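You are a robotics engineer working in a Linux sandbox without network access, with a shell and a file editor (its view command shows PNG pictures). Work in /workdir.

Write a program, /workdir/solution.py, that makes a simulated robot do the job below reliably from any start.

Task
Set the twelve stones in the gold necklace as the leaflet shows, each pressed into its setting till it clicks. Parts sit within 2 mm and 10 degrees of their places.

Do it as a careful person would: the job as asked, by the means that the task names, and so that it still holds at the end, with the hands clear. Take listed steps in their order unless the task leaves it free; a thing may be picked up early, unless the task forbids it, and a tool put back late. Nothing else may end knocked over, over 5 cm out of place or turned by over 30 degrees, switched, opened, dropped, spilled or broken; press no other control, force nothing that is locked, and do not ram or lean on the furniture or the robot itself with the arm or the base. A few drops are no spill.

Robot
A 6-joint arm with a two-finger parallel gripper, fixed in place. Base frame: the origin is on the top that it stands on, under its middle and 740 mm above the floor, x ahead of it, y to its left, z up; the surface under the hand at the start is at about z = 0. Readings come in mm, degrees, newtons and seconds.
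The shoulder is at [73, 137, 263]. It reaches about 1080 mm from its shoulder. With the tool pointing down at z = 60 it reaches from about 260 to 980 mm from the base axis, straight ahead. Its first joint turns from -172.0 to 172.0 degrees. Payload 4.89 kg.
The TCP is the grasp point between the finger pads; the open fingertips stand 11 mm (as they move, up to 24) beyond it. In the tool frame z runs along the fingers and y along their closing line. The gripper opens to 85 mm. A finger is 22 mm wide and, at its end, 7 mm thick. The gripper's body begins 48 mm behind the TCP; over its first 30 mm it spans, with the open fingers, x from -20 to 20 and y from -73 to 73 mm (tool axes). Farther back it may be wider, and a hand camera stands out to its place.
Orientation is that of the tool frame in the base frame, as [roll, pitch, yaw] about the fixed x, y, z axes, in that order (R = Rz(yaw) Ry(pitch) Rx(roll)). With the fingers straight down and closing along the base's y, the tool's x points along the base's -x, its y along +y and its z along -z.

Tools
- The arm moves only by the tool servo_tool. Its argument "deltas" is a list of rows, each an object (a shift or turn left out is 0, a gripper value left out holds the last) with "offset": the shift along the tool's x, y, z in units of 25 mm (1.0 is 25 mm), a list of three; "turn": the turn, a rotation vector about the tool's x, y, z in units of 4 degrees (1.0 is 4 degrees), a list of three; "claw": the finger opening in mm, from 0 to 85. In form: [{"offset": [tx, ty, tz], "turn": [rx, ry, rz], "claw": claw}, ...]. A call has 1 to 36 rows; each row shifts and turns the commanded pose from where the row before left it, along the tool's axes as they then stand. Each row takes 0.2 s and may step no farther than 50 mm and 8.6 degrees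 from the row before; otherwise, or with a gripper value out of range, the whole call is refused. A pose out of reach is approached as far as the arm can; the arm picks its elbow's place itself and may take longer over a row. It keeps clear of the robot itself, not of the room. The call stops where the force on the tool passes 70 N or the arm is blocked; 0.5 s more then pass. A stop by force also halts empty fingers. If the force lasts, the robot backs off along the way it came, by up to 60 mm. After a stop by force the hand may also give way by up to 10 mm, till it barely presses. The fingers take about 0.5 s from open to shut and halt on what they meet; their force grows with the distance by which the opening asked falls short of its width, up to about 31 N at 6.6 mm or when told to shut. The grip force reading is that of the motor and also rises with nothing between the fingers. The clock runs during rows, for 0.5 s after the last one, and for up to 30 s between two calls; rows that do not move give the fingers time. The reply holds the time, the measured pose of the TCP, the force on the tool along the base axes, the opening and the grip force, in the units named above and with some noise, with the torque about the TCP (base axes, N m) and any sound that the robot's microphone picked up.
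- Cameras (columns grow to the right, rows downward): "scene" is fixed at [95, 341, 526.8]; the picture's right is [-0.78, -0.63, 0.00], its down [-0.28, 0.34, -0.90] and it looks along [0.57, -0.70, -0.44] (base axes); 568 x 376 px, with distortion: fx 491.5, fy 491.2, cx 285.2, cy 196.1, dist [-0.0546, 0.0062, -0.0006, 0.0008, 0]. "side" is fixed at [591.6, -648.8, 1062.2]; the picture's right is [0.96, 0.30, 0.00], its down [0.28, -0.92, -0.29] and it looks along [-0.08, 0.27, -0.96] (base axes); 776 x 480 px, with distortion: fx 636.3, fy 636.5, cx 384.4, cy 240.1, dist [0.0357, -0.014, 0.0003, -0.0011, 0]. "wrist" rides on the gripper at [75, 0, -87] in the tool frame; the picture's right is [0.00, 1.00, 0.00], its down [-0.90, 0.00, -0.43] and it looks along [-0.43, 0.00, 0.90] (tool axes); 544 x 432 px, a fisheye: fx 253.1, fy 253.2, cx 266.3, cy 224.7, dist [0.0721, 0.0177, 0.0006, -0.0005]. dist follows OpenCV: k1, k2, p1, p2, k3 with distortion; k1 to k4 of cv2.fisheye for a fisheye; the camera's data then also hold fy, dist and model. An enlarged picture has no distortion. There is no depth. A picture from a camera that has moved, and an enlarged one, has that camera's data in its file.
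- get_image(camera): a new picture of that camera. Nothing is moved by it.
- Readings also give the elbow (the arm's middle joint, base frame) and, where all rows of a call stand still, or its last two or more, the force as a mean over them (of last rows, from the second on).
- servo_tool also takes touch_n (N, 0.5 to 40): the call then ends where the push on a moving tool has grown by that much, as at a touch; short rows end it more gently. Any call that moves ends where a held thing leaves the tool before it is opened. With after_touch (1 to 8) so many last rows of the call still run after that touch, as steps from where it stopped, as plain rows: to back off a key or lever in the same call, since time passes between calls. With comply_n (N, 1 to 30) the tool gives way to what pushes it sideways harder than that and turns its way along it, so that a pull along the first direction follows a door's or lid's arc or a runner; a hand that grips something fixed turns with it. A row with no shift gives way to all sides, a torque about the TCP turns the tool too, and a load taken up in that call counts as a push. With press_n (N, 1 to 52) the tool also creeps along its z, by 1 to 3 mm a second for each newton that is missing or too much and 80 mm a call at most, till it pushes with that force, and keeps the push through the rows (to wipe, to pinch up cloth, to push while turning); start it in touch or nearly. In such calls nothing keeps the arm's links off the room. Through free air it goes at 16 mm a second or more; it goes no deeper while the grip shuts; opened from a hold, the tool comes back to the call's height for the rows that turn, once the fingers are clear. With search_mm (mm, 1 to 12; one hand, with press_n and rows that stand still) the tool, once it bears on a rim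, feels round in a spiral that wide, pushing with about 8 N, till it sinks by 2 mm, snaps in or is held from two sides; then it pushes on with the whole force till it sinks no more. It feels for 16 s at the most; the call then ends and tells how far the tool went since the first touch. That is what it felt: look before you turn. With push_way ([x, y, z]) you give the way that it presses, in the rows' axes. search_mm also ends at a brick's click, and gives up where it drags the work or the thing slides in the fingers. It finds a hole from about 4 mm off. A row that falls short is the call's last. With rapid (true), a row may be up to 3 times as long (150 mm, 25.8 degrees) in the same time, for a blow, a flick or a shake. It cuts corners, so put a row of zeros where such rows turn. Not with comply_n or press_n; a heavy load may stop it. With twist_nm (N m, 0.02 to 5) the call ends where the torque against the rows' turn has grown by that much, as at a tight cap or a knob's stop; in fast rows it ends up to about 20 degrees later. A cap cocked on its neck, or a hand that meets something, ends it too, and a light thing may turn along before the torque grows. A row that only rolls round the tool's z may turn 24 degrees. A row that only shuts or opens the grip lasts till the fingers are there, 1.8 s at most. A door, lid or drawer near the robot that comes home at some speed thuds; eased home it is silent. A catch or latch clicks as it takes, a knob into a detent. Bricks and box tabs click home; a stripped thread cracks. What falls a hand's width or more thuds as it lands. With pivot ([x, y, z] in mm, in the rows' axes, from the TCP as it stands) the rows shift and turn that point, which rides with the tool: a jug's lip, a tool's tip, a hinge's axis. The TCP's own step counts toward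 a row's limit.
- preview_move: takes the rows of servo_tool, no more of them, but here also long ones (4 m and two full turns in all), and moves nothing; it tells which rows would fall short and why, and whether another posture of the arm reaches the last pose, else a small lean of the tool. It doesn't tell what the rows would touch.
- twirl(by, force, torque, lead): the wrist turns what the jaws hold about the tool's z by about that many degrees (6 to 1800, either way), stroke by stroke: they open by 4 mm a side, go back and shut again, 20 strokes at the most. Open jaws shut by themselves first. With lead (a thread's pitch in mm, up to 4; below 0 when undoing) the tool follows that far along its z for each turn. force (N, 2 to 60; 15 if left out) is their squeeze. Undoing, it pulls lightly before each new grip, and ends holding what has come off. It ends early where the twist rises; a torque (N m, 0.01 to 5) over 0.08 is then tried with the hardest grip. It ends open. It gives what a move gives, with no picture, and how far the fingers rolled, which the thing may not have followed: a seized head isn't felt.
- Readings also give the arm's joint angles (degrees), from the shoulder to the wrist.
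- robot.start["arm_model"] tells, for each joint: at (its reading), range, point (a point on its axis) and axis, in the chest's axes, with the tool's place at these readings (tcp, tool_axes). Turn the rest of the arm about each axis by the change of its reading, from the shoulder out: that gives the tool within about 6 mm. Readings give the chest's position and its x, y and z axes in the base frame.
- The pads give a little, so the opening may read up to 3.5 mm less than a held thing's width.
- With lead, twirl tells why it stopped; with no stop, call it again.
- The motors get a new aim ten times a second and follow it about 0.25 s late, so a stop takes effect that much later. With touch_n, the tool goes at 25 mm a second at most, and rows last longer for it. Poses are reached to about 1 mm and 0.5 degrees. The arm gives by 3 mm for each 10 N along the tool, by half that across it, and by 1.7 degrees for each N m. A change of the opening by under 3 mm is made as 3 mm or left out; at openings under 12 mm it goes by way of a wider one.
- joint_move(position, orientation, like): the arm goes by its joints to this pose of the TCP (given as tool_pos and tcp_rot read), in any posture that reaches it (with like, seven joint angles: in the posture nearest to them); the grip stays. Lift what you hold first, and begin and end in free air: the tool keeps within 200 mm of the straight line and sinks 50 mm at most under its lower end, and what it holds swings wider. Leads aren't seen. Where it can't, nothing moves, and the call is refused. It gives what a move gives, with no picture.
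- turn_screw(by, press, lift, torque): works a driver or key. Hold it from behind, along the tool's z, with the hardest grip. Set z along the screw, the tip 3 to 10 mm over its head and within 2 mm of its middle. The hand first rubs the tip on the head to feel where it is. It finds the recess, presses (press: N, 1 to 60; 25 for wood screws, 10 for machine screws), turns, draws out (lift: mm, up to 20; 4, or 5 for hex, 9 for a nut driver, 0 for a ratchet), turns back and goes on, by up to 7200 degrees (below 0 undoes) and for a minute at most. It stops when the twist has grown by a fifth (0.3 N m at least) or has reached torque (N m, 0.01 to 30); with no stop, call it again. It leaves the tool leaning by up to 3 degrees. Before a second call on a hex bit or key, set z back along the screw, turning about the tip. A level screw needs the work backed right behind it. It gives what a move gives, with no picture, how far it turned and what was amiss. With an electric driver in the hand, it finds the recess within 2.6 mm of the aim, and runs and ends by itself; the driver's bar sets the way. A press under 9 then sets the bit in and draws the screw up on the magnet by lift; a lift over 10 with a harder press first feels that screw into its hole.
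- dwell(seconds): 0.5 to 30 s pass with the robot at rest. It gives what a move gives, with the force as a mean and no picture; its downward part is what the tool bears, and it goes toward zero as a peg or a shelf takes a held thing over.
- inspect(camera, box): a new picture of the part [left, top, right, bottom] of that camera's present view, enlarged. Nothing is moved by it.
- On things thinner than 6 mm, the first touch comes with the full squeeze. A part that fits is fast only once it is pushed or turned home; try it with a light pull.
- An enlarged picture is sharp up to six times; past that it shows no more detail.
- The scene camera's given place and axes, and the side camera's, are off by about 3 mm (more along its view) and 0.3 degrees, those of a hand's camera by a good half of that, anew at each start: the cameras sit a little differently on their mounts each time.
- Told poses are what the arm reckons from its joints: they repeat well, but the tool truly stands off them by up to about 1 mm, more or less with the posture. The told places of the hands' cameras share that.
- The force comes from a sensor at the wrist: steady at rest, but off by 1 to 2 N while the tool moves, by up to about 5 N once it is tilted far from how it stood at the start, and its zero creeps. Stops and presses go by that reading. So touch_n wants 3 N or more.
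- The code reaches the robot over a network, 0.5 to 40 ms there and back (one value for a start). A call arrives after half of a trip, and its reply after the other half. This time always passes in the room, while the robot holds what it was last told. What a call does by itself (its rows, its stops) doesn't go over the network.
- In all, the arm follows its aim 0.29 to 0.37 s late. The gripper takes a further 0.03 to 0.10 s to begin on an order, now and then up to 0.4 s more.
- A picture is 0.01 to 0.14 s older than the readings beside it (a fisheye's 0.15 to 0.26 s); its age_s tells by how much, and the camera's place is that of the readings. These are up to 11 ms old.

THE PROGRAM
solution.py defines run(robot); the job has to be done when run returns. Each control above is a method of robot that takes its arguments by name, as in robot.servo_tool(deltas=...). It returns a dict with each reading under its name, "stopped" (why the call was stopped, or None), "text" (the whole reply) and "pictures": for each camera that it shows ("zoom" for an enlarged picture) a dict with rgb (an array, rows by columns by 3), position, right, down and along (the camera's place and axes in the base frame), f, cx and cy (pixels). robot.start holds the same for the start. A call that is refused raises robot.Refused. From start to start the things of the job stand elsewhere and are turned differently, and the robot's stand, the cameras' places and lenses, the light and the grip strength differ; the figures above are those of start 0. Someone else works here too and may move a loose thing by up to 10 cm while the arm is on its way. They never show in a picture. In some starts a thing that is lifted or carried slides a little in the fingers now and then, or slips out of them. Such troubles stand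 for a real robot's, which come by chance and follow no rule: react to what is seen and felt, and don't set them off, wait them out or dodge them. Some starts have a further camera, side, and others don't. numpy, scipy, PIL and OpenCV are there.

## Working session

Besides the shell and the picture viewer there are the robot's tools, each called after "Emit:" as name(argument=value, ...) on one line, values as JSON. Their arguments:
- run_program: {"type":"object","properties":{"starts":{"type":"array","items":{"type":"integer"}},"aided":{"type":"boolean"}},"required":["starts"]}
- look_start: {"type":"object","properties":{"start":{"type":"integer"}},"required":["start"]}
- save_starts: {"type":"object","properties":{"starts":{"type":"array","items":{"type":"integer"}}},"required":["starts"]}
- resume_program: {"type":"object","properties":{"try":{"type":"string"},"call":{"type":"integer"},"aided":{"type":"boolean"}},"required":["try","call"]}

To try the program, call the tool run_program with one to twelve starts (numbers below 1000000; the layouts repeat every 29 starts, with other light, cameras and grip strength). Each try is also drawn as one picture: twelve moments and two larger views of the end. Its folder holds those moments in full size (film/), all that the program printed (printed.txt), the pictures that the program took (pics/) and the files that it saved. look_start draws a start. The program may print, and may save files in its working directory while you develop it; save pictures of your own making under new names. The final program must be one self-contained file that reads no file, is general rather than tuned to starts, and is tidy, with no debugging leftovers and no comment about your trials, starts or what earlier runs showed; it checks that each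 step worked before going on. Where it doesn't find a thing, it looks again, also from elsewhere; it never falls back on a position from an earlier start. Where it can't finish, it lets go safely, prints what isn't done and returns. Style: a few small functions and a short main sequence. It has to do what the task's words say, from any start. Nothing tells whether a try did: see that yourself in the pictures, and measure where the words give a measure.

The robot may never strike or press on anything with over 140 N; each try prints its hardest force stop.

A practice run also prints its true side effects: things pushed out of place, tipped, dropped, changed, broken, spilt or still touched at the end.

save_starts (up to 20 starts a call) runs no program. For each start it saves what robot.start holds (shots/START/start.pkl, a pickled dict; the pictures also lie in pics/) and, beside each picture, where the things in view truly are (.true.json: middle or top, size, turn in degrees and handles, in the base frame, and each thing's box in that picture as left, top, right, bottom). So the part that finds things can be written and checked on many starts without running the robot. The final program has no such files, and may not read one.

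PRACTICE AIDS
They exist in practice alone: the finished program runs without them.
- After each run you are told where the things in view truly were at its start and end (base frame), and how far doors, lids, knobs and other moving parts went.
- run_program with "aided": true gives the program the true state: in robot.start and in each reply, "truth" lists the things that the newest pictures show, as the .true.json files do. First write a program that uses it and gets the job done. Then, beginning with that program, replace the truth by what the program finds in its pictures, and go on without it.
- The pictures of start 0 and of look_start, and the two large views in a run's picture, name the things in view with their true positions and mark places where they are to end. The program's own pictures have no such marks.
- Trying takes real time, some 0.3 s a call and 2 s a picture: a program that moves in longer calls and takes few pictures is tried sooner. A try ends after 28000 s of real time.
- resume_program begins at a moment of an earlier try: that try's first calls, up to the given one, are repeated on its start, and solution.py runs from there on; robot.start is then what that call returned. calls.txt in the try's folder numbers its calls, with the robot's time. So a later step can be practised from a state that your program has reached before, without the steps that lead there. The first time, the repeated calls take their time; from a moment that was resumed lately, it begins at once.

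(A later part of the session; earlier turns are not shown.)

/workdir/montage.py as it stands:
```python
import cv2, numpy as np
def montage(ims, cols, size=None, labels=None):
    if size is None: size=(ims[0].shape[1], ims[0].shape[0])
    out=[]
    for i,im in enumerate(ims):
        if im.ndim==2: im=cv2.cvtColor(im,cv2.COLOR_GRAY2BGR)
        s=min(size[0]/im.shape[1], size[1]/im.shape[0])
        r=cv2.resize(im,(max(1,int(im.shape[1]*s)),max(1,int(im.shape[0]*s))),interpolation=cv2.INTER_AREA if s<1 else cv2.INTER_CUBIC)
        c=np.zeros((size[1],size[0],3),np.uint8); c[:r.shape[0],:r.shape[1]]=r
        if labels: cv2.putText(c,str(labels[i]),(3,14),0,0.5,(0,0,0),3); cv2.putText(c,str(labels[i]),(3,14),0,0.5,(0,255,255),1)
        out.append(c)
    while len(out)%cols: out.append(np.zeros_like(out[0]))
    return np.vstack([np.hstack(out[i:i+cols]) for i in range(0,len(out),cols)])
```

View /workdir/tmp/m_side0.png

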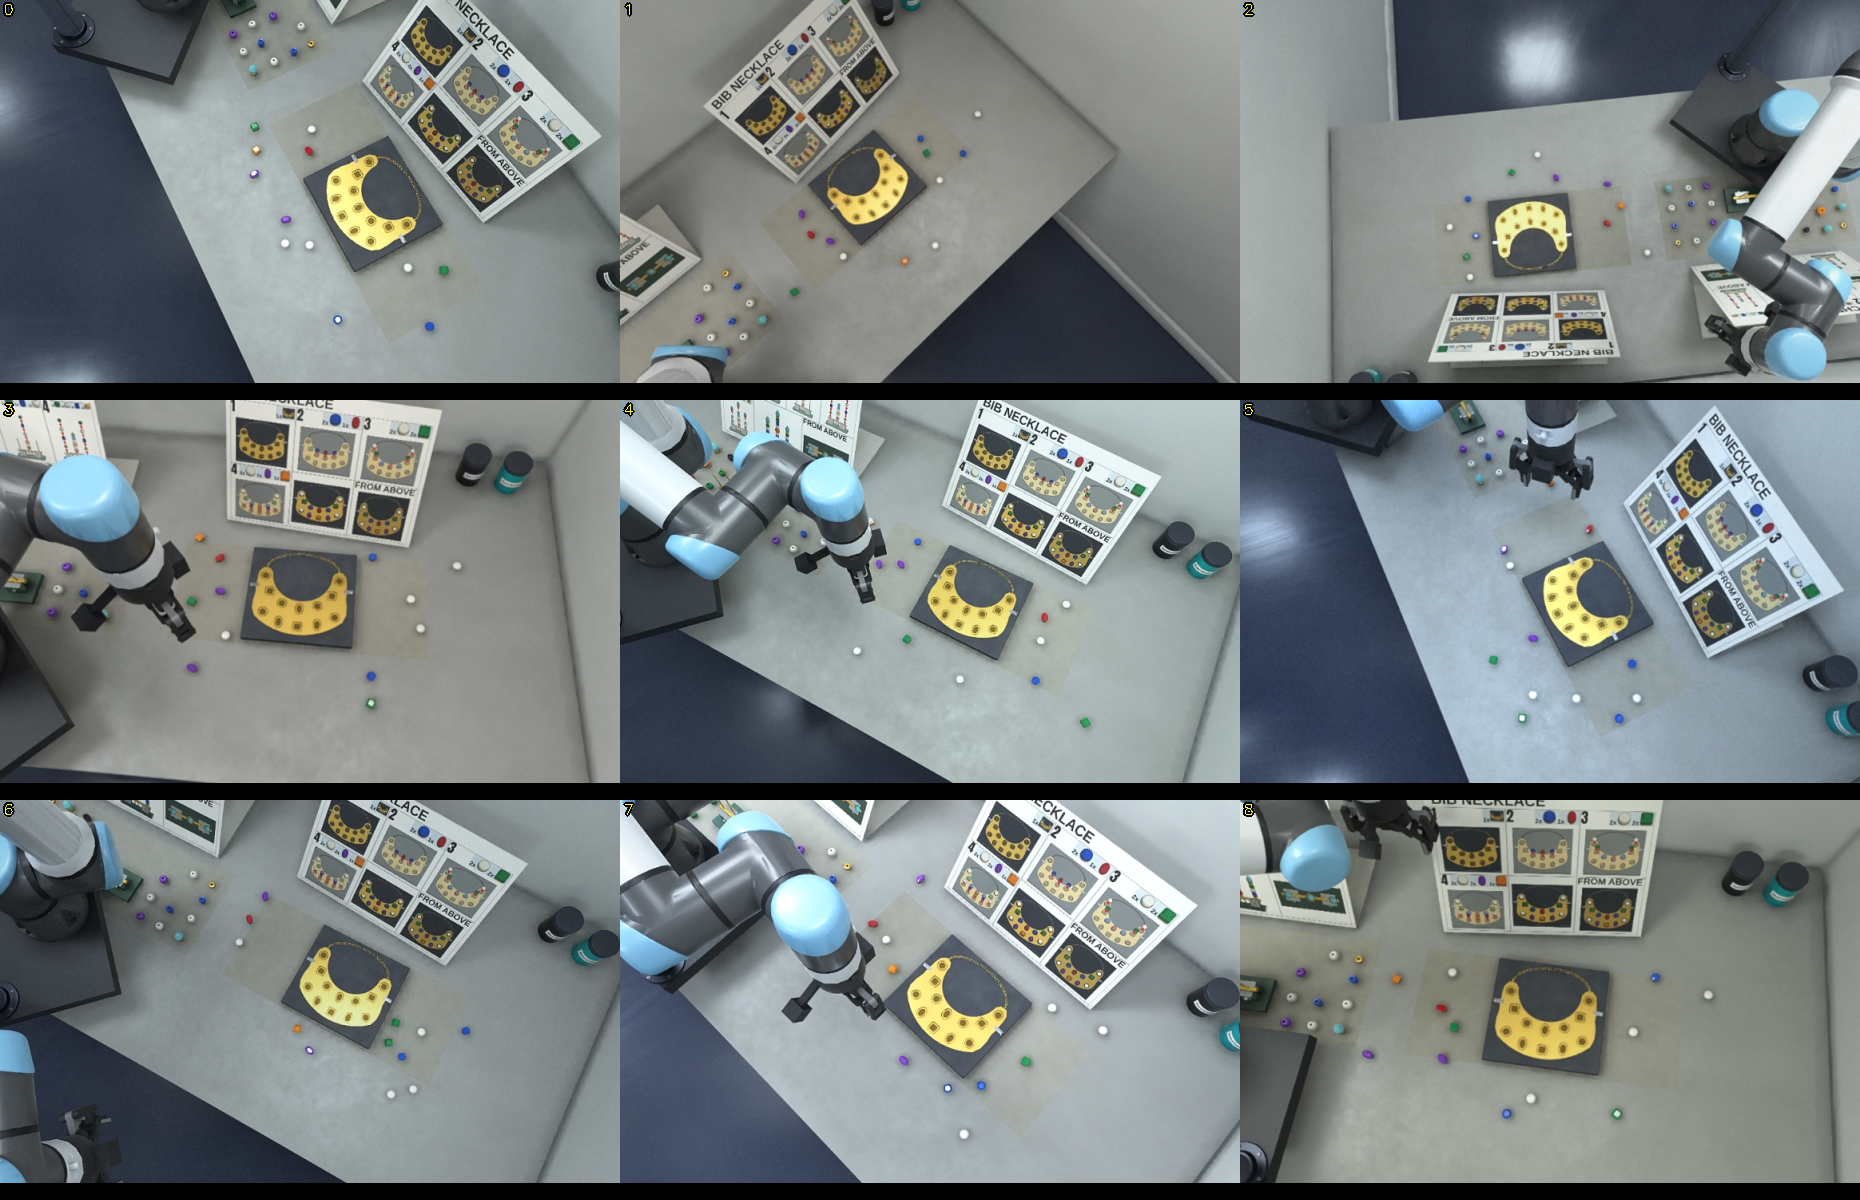

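View /workdir/tmp/m_scene0.png

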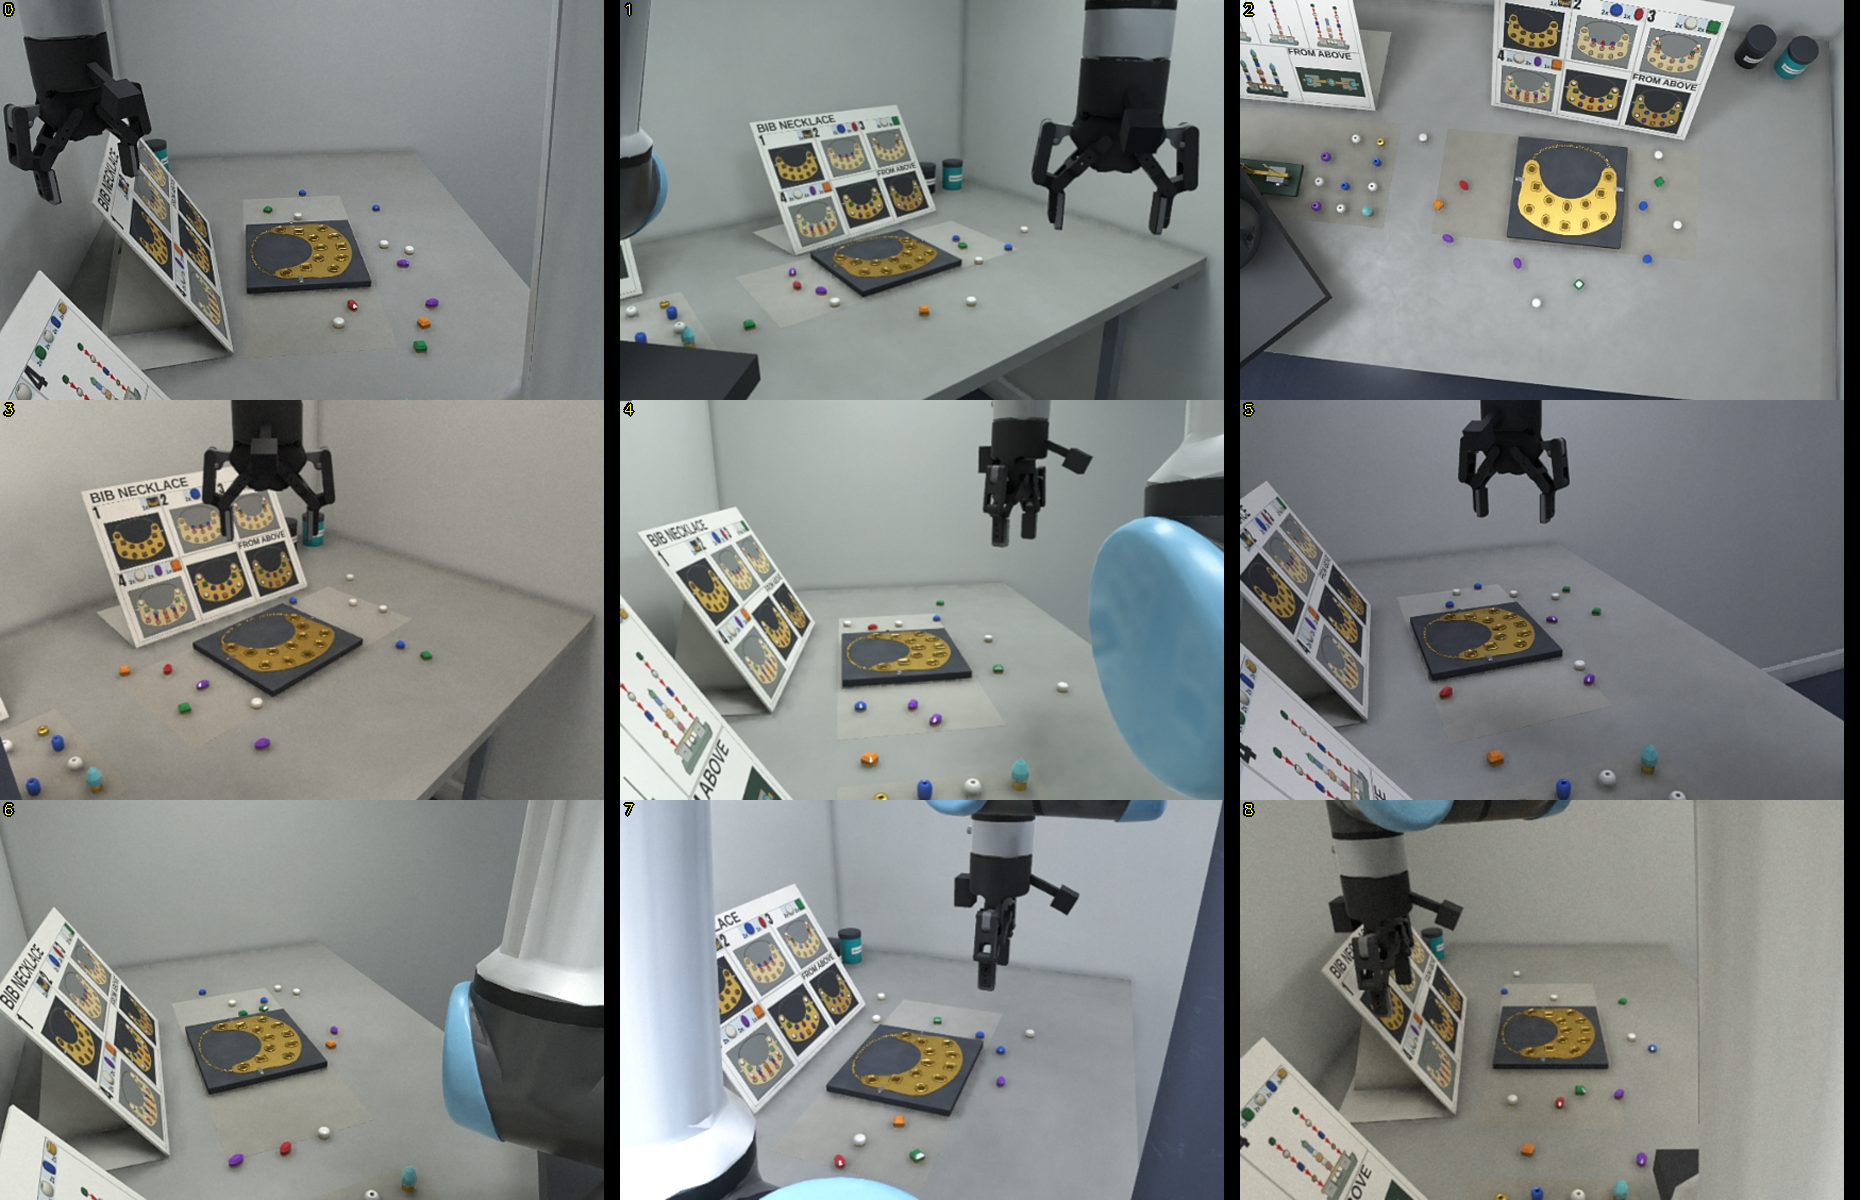

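View /workdir/tmp/m_scene2.png

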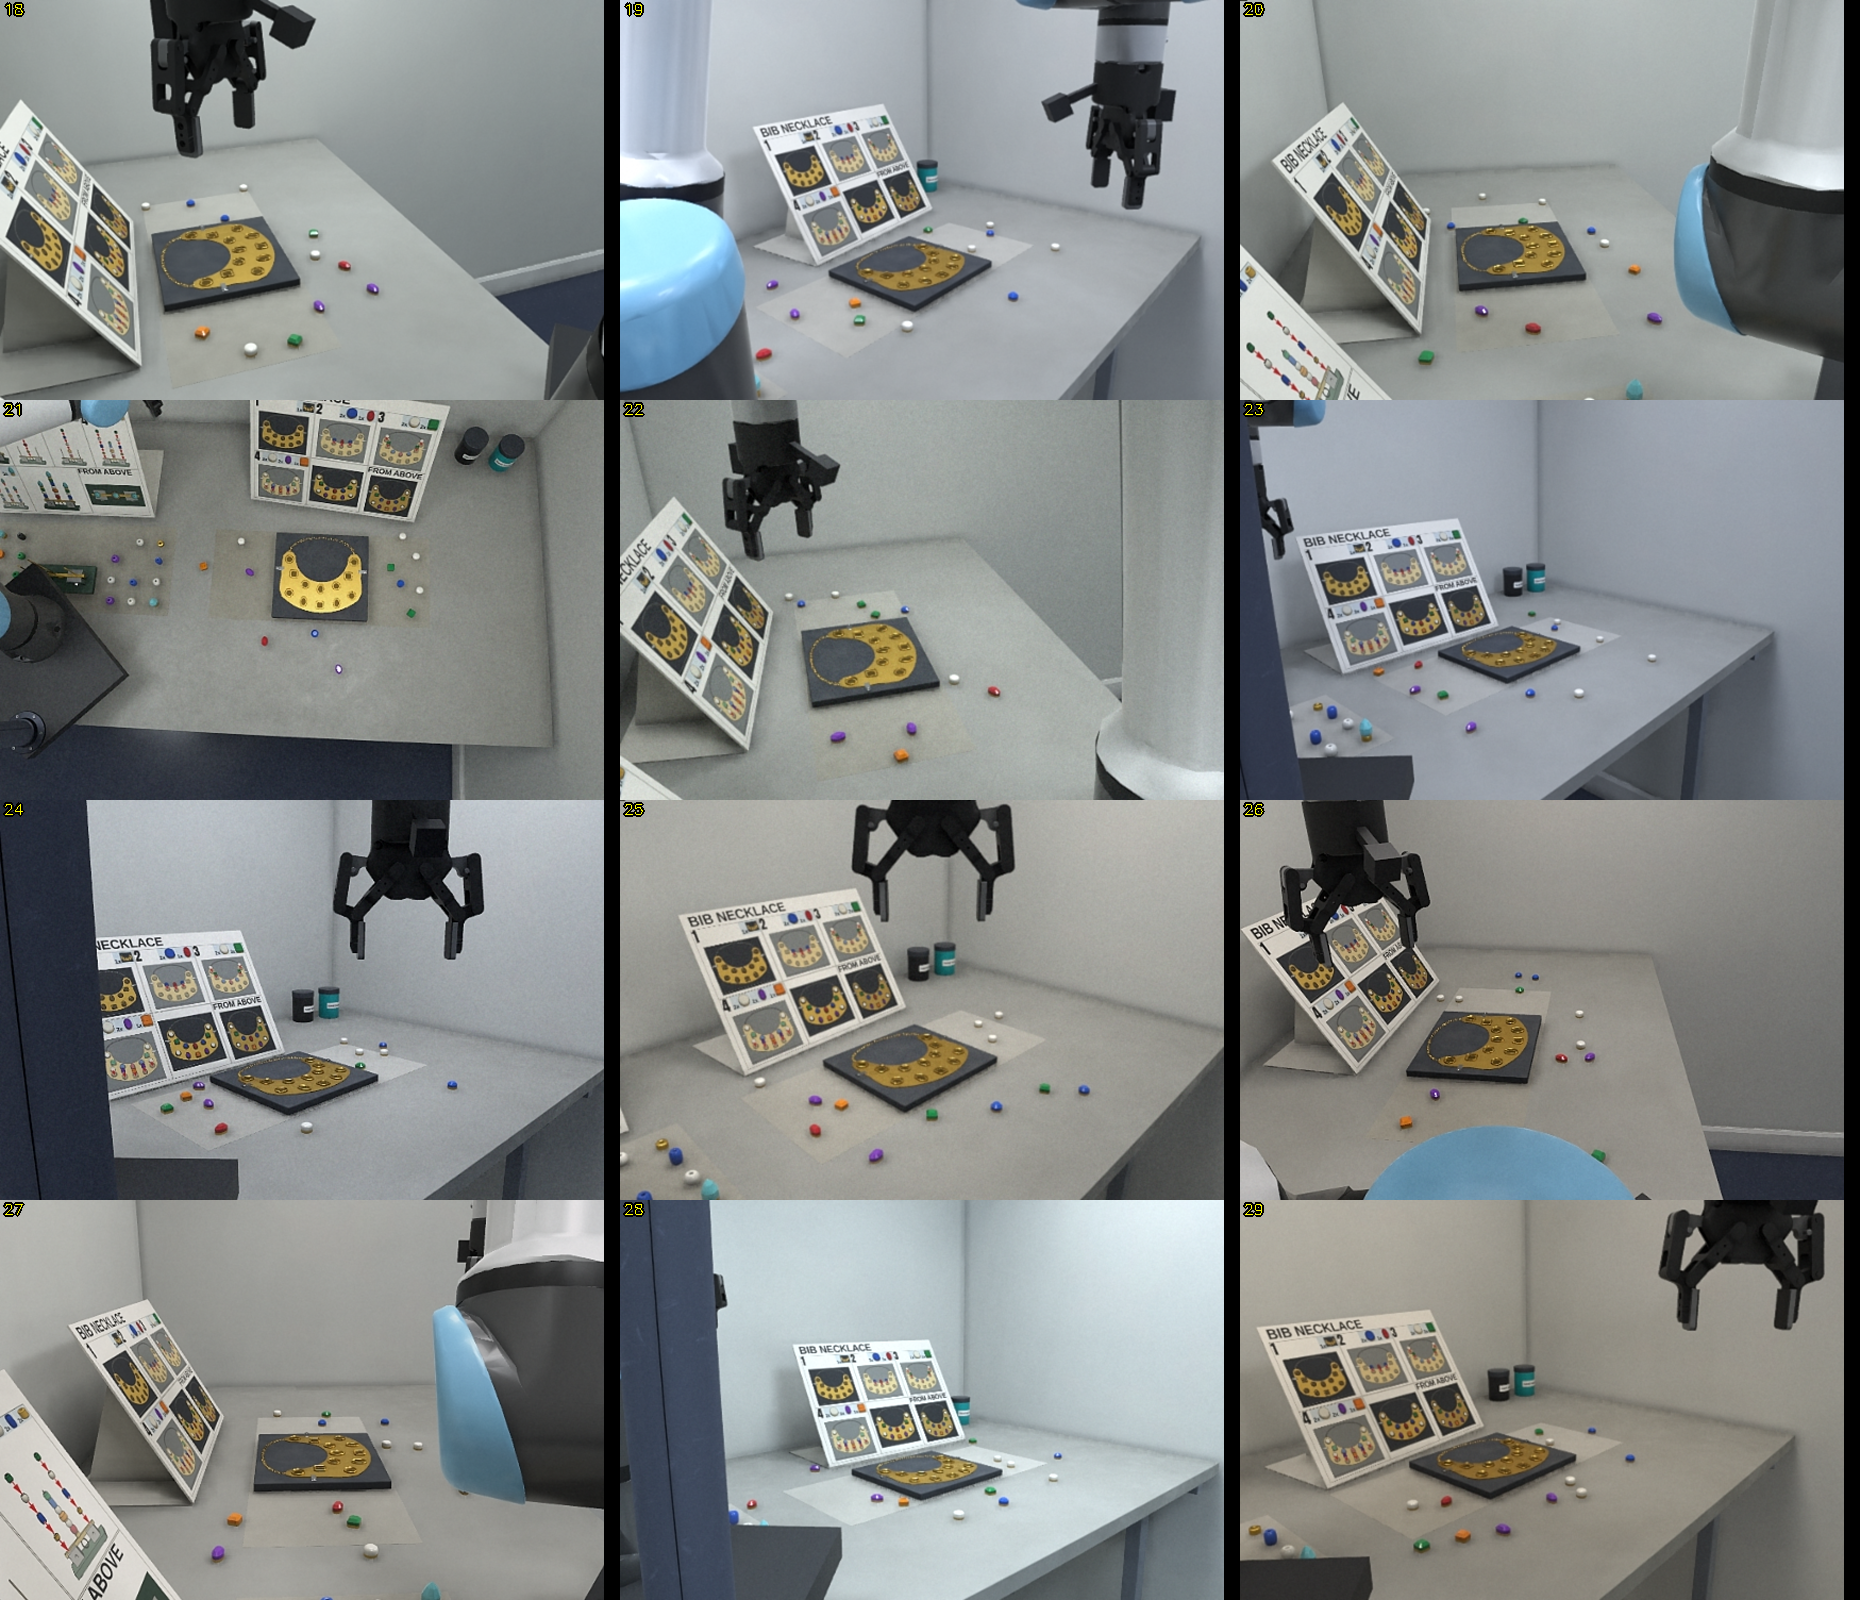

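```bash
cd /workdir; cat > solution.py <<'E'
def run(robot):
    print(robot.start.get("truth"))
    r = robot.inspect(camera="side", box=[225, 0, 560, 190])
    print(r["text"], {k:{a:b for a,b in v.items() if a!='rgb'} for k,v in r["pictures"].items()})
    r = robot.inspect(camera="side", box=[435, 100, 535, 185])
    r = robot.inspect(camera="side", box=[290, 175, 460, 320])
    r = robot.inspect(camera="wrist", box=[200, 200, 340, 320])
    print(r["text"], {k:{a:(b if a!='rgb' else b.shape) for a,b in v.items()} for k,v in r["pictures"].items()})
    r = robot.get_image(camera="wrist")
    print(r)
E
python3 -c "
import json,glob
for i in range(40):
    T={}
    for f in glob.glob(f'shots/{i}/pics/*.true.json'):
        for t in json.load(open(f))['things']:
            T[(t['name'],tuple(t['centre']))]=t
    names=[k[0] for k in T]
    st=[k for k in T if 'stone' in k[0] or 'button' in k[0]]
    print(i,len(st),[(t['name'],t['centre'],t['yaw']) for k,t in T.items() if k not in st and 'bead' not in k[0]])
"
```

```text
0 12 [('necklace leaflet', [765.0, -97.0, 133.0], -37.0)]
1 12 []
2 12 [('sun catcher leaflet', [349.0, 293.0, 133.0], -45.0)]
3 12 [('teal crystal drop', [291.0, -31.0, 19.0], 135.0), ('setting slate', [636.0, -255.0, 10.0], -45.0)]
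4 12 [('teal crystal drop', [362.0, -101.0, 19.0], 135.0), ('setting slate', [707.0, -325.0, 10.0], -45.0)]
5 12 [('setting slate', [325.0, 707.0, 10.0], 45.0), ('teal crystal drop', [101.0, 362.0, 19.0], -135.0)]
6 12 []
7 12 [('setting slate', [270.0, -630.0, 10.0], -90.0), ('teal crystal drop', [184.0, -227.0, 19.0], 90.0)]
8 12 [('necklace leaflet', [543.0, -584.0, 133.0], -84.0)]
9 12 [('setting slate', [707.0, -325.0, 10.0], -45.0), ('teal crystal drop', [362.0, -101.0, 19.0], 135.0)]
10 12 []
11 12 [('necklace leaflet', [797.0, -105.0, 133.0], -35.0)]
12 12 [('teal crystal drop', [326.0, -66.0, 19.0], 135.0)]
13 12 [('teal crystal drop', [362.0, -101.0, 19.0], 135.0)]
14 12 []
15 12 [('sun catcher leaflet', [314.0, 328.0, 133.0], -45.0)]
16 12 []
17 12 [('sun catcher leaflet', [349.0, 363.0, 133.0], -45.0)]
18 12 [('teal crystal drop', [326.0, -66.0, 19.0], 135.0)]
19 12 []
20 12 []
21 12 [('sun catcher leaflet', [349.0, 293.0, 133.0], -45.0)]
22 12 [('necklace leaflet', [854.0, -78.0, 133.0], -51.0), ('setting slate', [636.0, -255.0, 10.0], -45.0)]
23 12 [('sun catcher leaflet', [420.0, 293.0, 133.0], -45.0)]
24 12 [('teal crystal drop', [291.0, -31.0, 19.0], 135.0)]
25 12 [('teal crystal drop', [291.0, -101.0, 19.0], 135.0)]
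26 12 [('teal crystal drop', [291.0, -101.0, 19.0], 135.0)]
27 12 [('setting slate', [636.0, -255.0, 10.0], -45.0)]
28 12 [('sun catcher leaflet', [384.0, 328.0, 133.0], -45.0)]
29 12 []
30 12 [('setting slate', [636.0, -255.0, 10.0], -45.0), ('teal crystal drop', [291.0, -31.0, 19.0], 135.0)]
31 12 [('teal crystal drop', [291.0, -101.0, 19.0], 135.0)]
32 12 []
33 12 [('teal crystal drop', [362.0, -101.0, 19.0], 135.0)]
34 12 [('sun catcher leaflet', [-293.0, 420.0, 133.0], 45.0)]
35 12 [('necklace leaflet', [813.0, -124.0, 133.0], -49.0)]
36 12 []
37 12 [('setting slate', [270.0, -630.0, 10.0], -90.0)]
38 12 [('necklace leaflet', [839.0, -100.0, 133.0], -46.0)]
39 12 [('teal crystal drop', [362.0, -101.0, 19.0], 135.0)]
```

Emit:
run_program(starts=[3], aided=true)

```text
start 3: the program ran to its end; ended at 0 s after 5 calls; force stops 0; side effects: none; picture: runs/003_start3/film.png
truly, at the start (base frame, mm): white pearl button middle [461.0, -225.0, 6.0], turned 123.0 degrees; square green stone middle [450.0, -115.0, 6.0], turned -65.0 degrees; round blue stone middle [820.0, -283.0, 6.0], turned 47.0 degrees; oval red stone middle [557.0, -67.0, 6.0], turned -86.0 degrees; round blue stone middle [633.0, -480.0, 6.0], turned 65.0 degrees; square green stone middle [596.0, -519.0, 6.0], turned 111.0 degrees; white pearl button middle [781.0, -471.0, 6.0], turned -165.0 degrees; white pearl button middle [812.0, -411.0, 6.0], turned 101.0 degrees; oval purple stone middle [369.0, -238.0, 6.0], turned -153.0 degrees; square orange stone middle [553.0, 5.0, 6.0], turned -75.0 degrees; oval purple stone middle [511.0, -134.0, 6.0], turned 41.0 degrees; white pearl button middle [947.0, -418.0, 6.0], turned 55.0 degrees; teal crystal drop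 middle [291.0, -31.0, 19.0], turned 135.0 degrees; setting slate middle [636.0, -255.0, 10.0], turned -45.0 degrees; white pearl bead middle [328.0, 9.0, 8.0], turned 123.0 degrees; blue barrel bead middle [366.0, 46.0, 10.0], turned 79.0 degrees
truly, at the end (base frame, mm): white pearl button middle [461.0, -225.0, 6.0], turned 123.0 degrees; square green stone middle [450.0, -115.0, 6.0], turned -65.0 degrees; round blue stone middle [820.0, -283.0, 6.0], turned 47.0 degrees; oval red stone middle [557.0, -67.0, 6.0], turned -86.0 degrees; round blue stone middle [633.0, -480.0, 6.0], turned 65.0 degrees; square green stone middle [596.0, -519.0, 6.0], turned 111.0 degrees; white pearl button middle [781.0, -471.0, 6.0], turned -165.0 degrees; white pearl button middle [812.0, -411.0, 6.0], turned 101.0 degrees; oval purple stone middle [369.0, -238.0, 6.0], turned -153.0 degrees; square orange stone middle [553.0, 5.0, 6.0], turned -75.0 degrees; oval purple stone middle [511.0, -134.0, 6.0], turned 41.0 degrees; white pearl button middle [947.0, -418.0, 6.0], turned 55.0 degrees; teal crystal drop middle [291.0, -31.0, 19.0], turned 135.0 degrees; setting slate middle [636.0, -255.0, 10.0], turned -45.0 degrees; white pearl bead middle [328.0, 9.0, 8.0], turned 123.0 degrees; blue barrel bead middle [366.0, 46.0, 10.0], turned 79.0 degrees
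-165.0, 'tilt': 0, 'foot_top_z': [0.0, 13.0]}, {'name': 'white pearl button', 'centre': [812.0, -411.0, 6.0], 'size': [18.0, 18.0, 13.0], 'yaw': 101.0, 'tilt': 0, 'foot_top_z': [0.0, 13.0]}, {'name': 'oval purple stone', 'centre': [369.0, -238.0, 6.0], 'size': [15.0, 23.0, 13.0], 'yaw': -153.0, 'tilt': 0, 'foot_top_z': [0.0, 13.0]}, {'name': 'square orange stone', 'centre': [553.0, 5.0, 6.0], 'size': [17.0, 17.0, 13.0], 'yaw': -75.0, 'tilt': 0, 'foot_top_z': [0.0, 13.0]}, {'name': 'oval purple stone', 'centre': [511.0, -134.0, 6.0], 'size': [15.0, 23.0, 13.0], 'yaw': 41.0, 'tilt': 0, 'foot_top_z': [0.0, 13.0]}, {'name': 'white pearl button', 'centre': [947.0, -418.0, 6.0], 'size': [18.0, 18.0, 13.0], 'yaw': 55.0, 'tilt': 0, 'foot_top_z': [0.0, 13.0]}, {'name': 'teal crystal drop', 'centre': [291.0, -31.0, 19.0], 'size': [20.0, 20.0, 37.0], 'yaw': 135.0, 'tilt': 0, 'foot_top_z': [0.0, 37.0]}, {'name': 'setting slate', 'centre': [636.0, -255.0, 10.0], 'size': [230.0, 215.0, 20.0], 'yaw': -45.0, 'tilt': 0, 'foot_top_z': [0.0, 21.0]}, {'name': 'white pearl bead', 'centre': [328.0, 9.0, 8.0], 'size': [18.0, 18.0, 15.0], 'yaw': 123.0, 'tilt': 0, 'foot_top_z': [0.0, 15.0]}, {'name': 'blue barrel bead', 'centre': [366.0, 46.0, 10.0], 'size': [17.0, 17.0, 20.0], 'yaw': 79.0, 'tilt': 0, 'foot_top_z': [0.0, 20.0]}], 'pictures': {'wrist': {'position': array([ 314.6, -253.7,  394.5]), 'right': array([ 5.e-04,  1.e+00, -9.e-04]), 'down': array([ 0.9039, -0.    ,  0.4276]), 'along': array([ 0.4276, -0.001 , -0.904 ]), 'f': 253.1, 'cx': 266.3, 'cy': 224.7, 'fy': 253.2, 'dist': array([ 0.0721,  0.0177,  0.0006, -0.0005]), 'model': 'fisheye', 'age_s': 0.213, 'rgb': array([[[0, 0, 0],
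        [0, 0, 0],
        [2, 1, 3],
        ...,
        [2, 4, 2],
        [2, 4, 1],
        [2, 3, 0]],

       [[0, 0, 0],
        [0, 0, 0],
        [3, 3, 2],
        ...,
        [0, 1, 0],
        [0, 0, 0],
        [0, 0, 0]],

       [[0, 0, 0],
        [0, 0, 0],
        [1, 1, 0],
        ...,
        [0, 0, 0],
        [0, 0, 0],
        [0, 0, 2]],

       ...,

       [[0, 0, 0],
        [1, 0, 1],
        [2, 1, 1],
        ...,
        [2, 3, 4],
        [1, 2, 3],
        [0, 0, 0]],

       [[0, 0, 0],
        [0, 0, 1],
        [2, 2, 3],
        ...,
        [0, 0, 0],
        [1, 2, 1],
        [0, 1, 1]],

       [[1, 0, 1],
        [2, 3, 3],
        [1, 3, 3],
        ...,
        [1, 1, 0],
        [3, 1, 0],
        [4, 3, 1]]], shape=(432, 544, 3), dtype=uint8)}}}
```

```bash
cd /workdir; ls -R runs/003_start3; cat runs/003_start3/calls.txt; cut -c1-900 runs/003_start3/printed.txt | head -40; python3 -c "
import cv2,glob
from montage import *
fs=sorted(glob.glob('runs/003_start3/pics/*zoom*.png')); print(fs,[cv2.imread(f).shape for f in fs])
cv2.imwrite('tmp/a.png',montage([cv2.imread(f) for f in fs],2,(900,640)))"
```

```text
runs/003_start3:
calls.txt
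film
film.png
pics
printed.txt
solution.py

runs/003_start3/film:
00_0s.png
01_0s.png
02_0s.png
03_0s.png
04_0s.png
05_0s.png
06_0s.png
07_0s.png
08_0s.png
09_0s.png
10_0s.png
11_0s.png

runs/003_start3/pics:
000_scene.json
000_scene.png
000_side.json
000_side.png
000_wrist.json
000_wrist.png
001_zoom.json
001_zoom.png
002_zoom.json
002_zoom.png
003_zoom.json
003_zoom.png
004_zoom.json
004_zoom.png
005_wrist.json
005_wrist.png
1 0.0 s inspect
2 0.1 s inspect
3 0.1 s inspect
4 0.1 s inspect
5 0.2 s get_image
[{'name': 'white pearl button', 'centre': [461.0, -225.0, 6.0], 'size': [18.0, 18.0, 13.0], 'yaw': 123.0, 'tilt': 0, 'foot_top_z': [0.0, 13.0]}, {'name': 'square green stone', 'centre': [450.0, -115.0, 6.0], 'size': [17.0, 17.0, 13.0], 'yaw': -65.0, 'tilt': 0, 'foot_top_z': [0.0, 13.0]}, {'name': 'round blue stone', 'centre': [820.0, -283.0, 6.0], 'size': [18.0, 18.0, 13.0], 'yaw': 47.0, 'tilt': 0, 'foot_top_z': [0.0, 13.0]}, {'name': 'oval red stone', 'centre': [557.0, -67.0, 6.0], 'size': [15.0, 23.0, 13.0], 'yaw': -86.0, 'tilt': 0, 'foot_top_z': [0.0, 13.0]}, {'name': 'round blue stone', 'centre': [633.0, -480.0, 6.0], 'size': [18.0, 18.0, 13.0], 'yaw': 65.0, 'tilt': 0, 'foot_top_z': [0.0, 13.0]}, {'name': 'square green stone', 'centre': [596.0, -519.0, 6.0], 'size': [17.0, 17.0, 13.0], 'yaw': 111.0, 'tilt': 0, 'foot_top_z': [0.0, 13.0]}, {'name': 'white pearl button', 'centre': [781.
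2.32 times; it has an f, cx and cy of its own {'zoom': {'position': array([ 369.5, -599. ,  967.5]), 'right': array([ 0.7705, -0.6374,  0.    ]), 'down': array([-0.5788, -0.6997, -0.4188]), 'along': array([ 0.2669,  0.3227, -0.9081]), 'f': 1431.0, 'cx': 368.9, 'cy': 559.2, 'age_s': 0.026}}
3.66 times; it has an f, cx and cy of its own {'zoom': {'position': array([ 314.6, -253.7,  394.5]), 'right': array([ 5.e-04,  1.e+00, -9.e-04]), 'down': array([ 0.904 , -0.    ,  0.4276]), 'along': array([ 0.4276, -0.001 , -0.904 ]), 'f': 927.6, 'cx': 256.8, 'cy': 132.9, 'age_s': 0.183, 'rgb': (544, 544, 3)}}
{'stopped': None, 'text': 'taken', 'taken': '', 'truth': [{'name': 'white pearl button', 'centre': [461.0, -225.0, 6.0], 'size': [18.0, 18.0, 13.0], 'yaw': 123.0, 'tilt': 0, 'foot_top_z': [0.0, 13.0]}, {'name': 'square green stone', 'centre': [450.0, -115.0, 6.0], 'size': [17.0, 17.0, 13.0], 'yaw': -65.0, 'tilt': 0, 'foot_top_z': [0.0, 13.0]}, {'name': 'round blue stone', 'centre': [820.0, -283.0, 6.0], 'size': [18.0, 18.0, 13.0], 'yaw': 47.0, 'tilt': 0, 'foot_top_z': [0.0, 13.0]}, {'name': 'oval red stone', 'centre': [557.0, -67.0, 6.0], 'size': [15.0, 23.0, 13.0], 'yaw': -86.0, 'tilt': 0, 'foot_top_z': [0.0, 13.0]}, {'name': 'round blue stone', 'centre': [633.0, -480.0, 6.0], 'size': [18.0, 18.0, 13.0], 'yaw': 65.0, 'tilt': 0, 'foot_top_z': [0.0, 13.0]}, {'name': 'square green stone', 'centre': [596.0, -519.0, 6.0], 'size': [17.0, 17.0, 13.0], 'yaw': 111.0, 'tilt': 0, 'foot_top_z': [0.
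        [0, 0, 0],
        [2, 1, 3],
        ...,
        [2, 4, 2],
        [2, 4, 1],
        [2, 3, 0]],

       [[0, 0, 0],
        [0, 0, 0],
        [3, 3, 2],
        ...,
        [0, 1, 0],
        [0, 0, 0],
        [0, 0, 0]],

       [[0, 0, 0],
        [0, 0, 0],
        [1, 1, 0],
        ...,
        [0, 0, 0],
        [0, 0, 0],
        [0, 0, 2]],

       ...,

       [[0, 0, 0],
        [1, 0, 1],
        [2, 1, 1],
        ...,
        [2, 3, 4],
        [1, 2, 3],
        [0, 0, 0]],

       [[0, 0, 0],
        [0, 0, 1],
        [2, 2, 3],
['runs/003_start3/pics/001_zoom.png', 'runs/003_start3/pics/002_zoom.png', 'runs/003_start3/pics/003_zoom.png', 'runs/003_start3/pics/004_zoom.png'] [(481, 776, 3), (481, 776, 3), (481, 776, 3), (544, 544, 3)]
```

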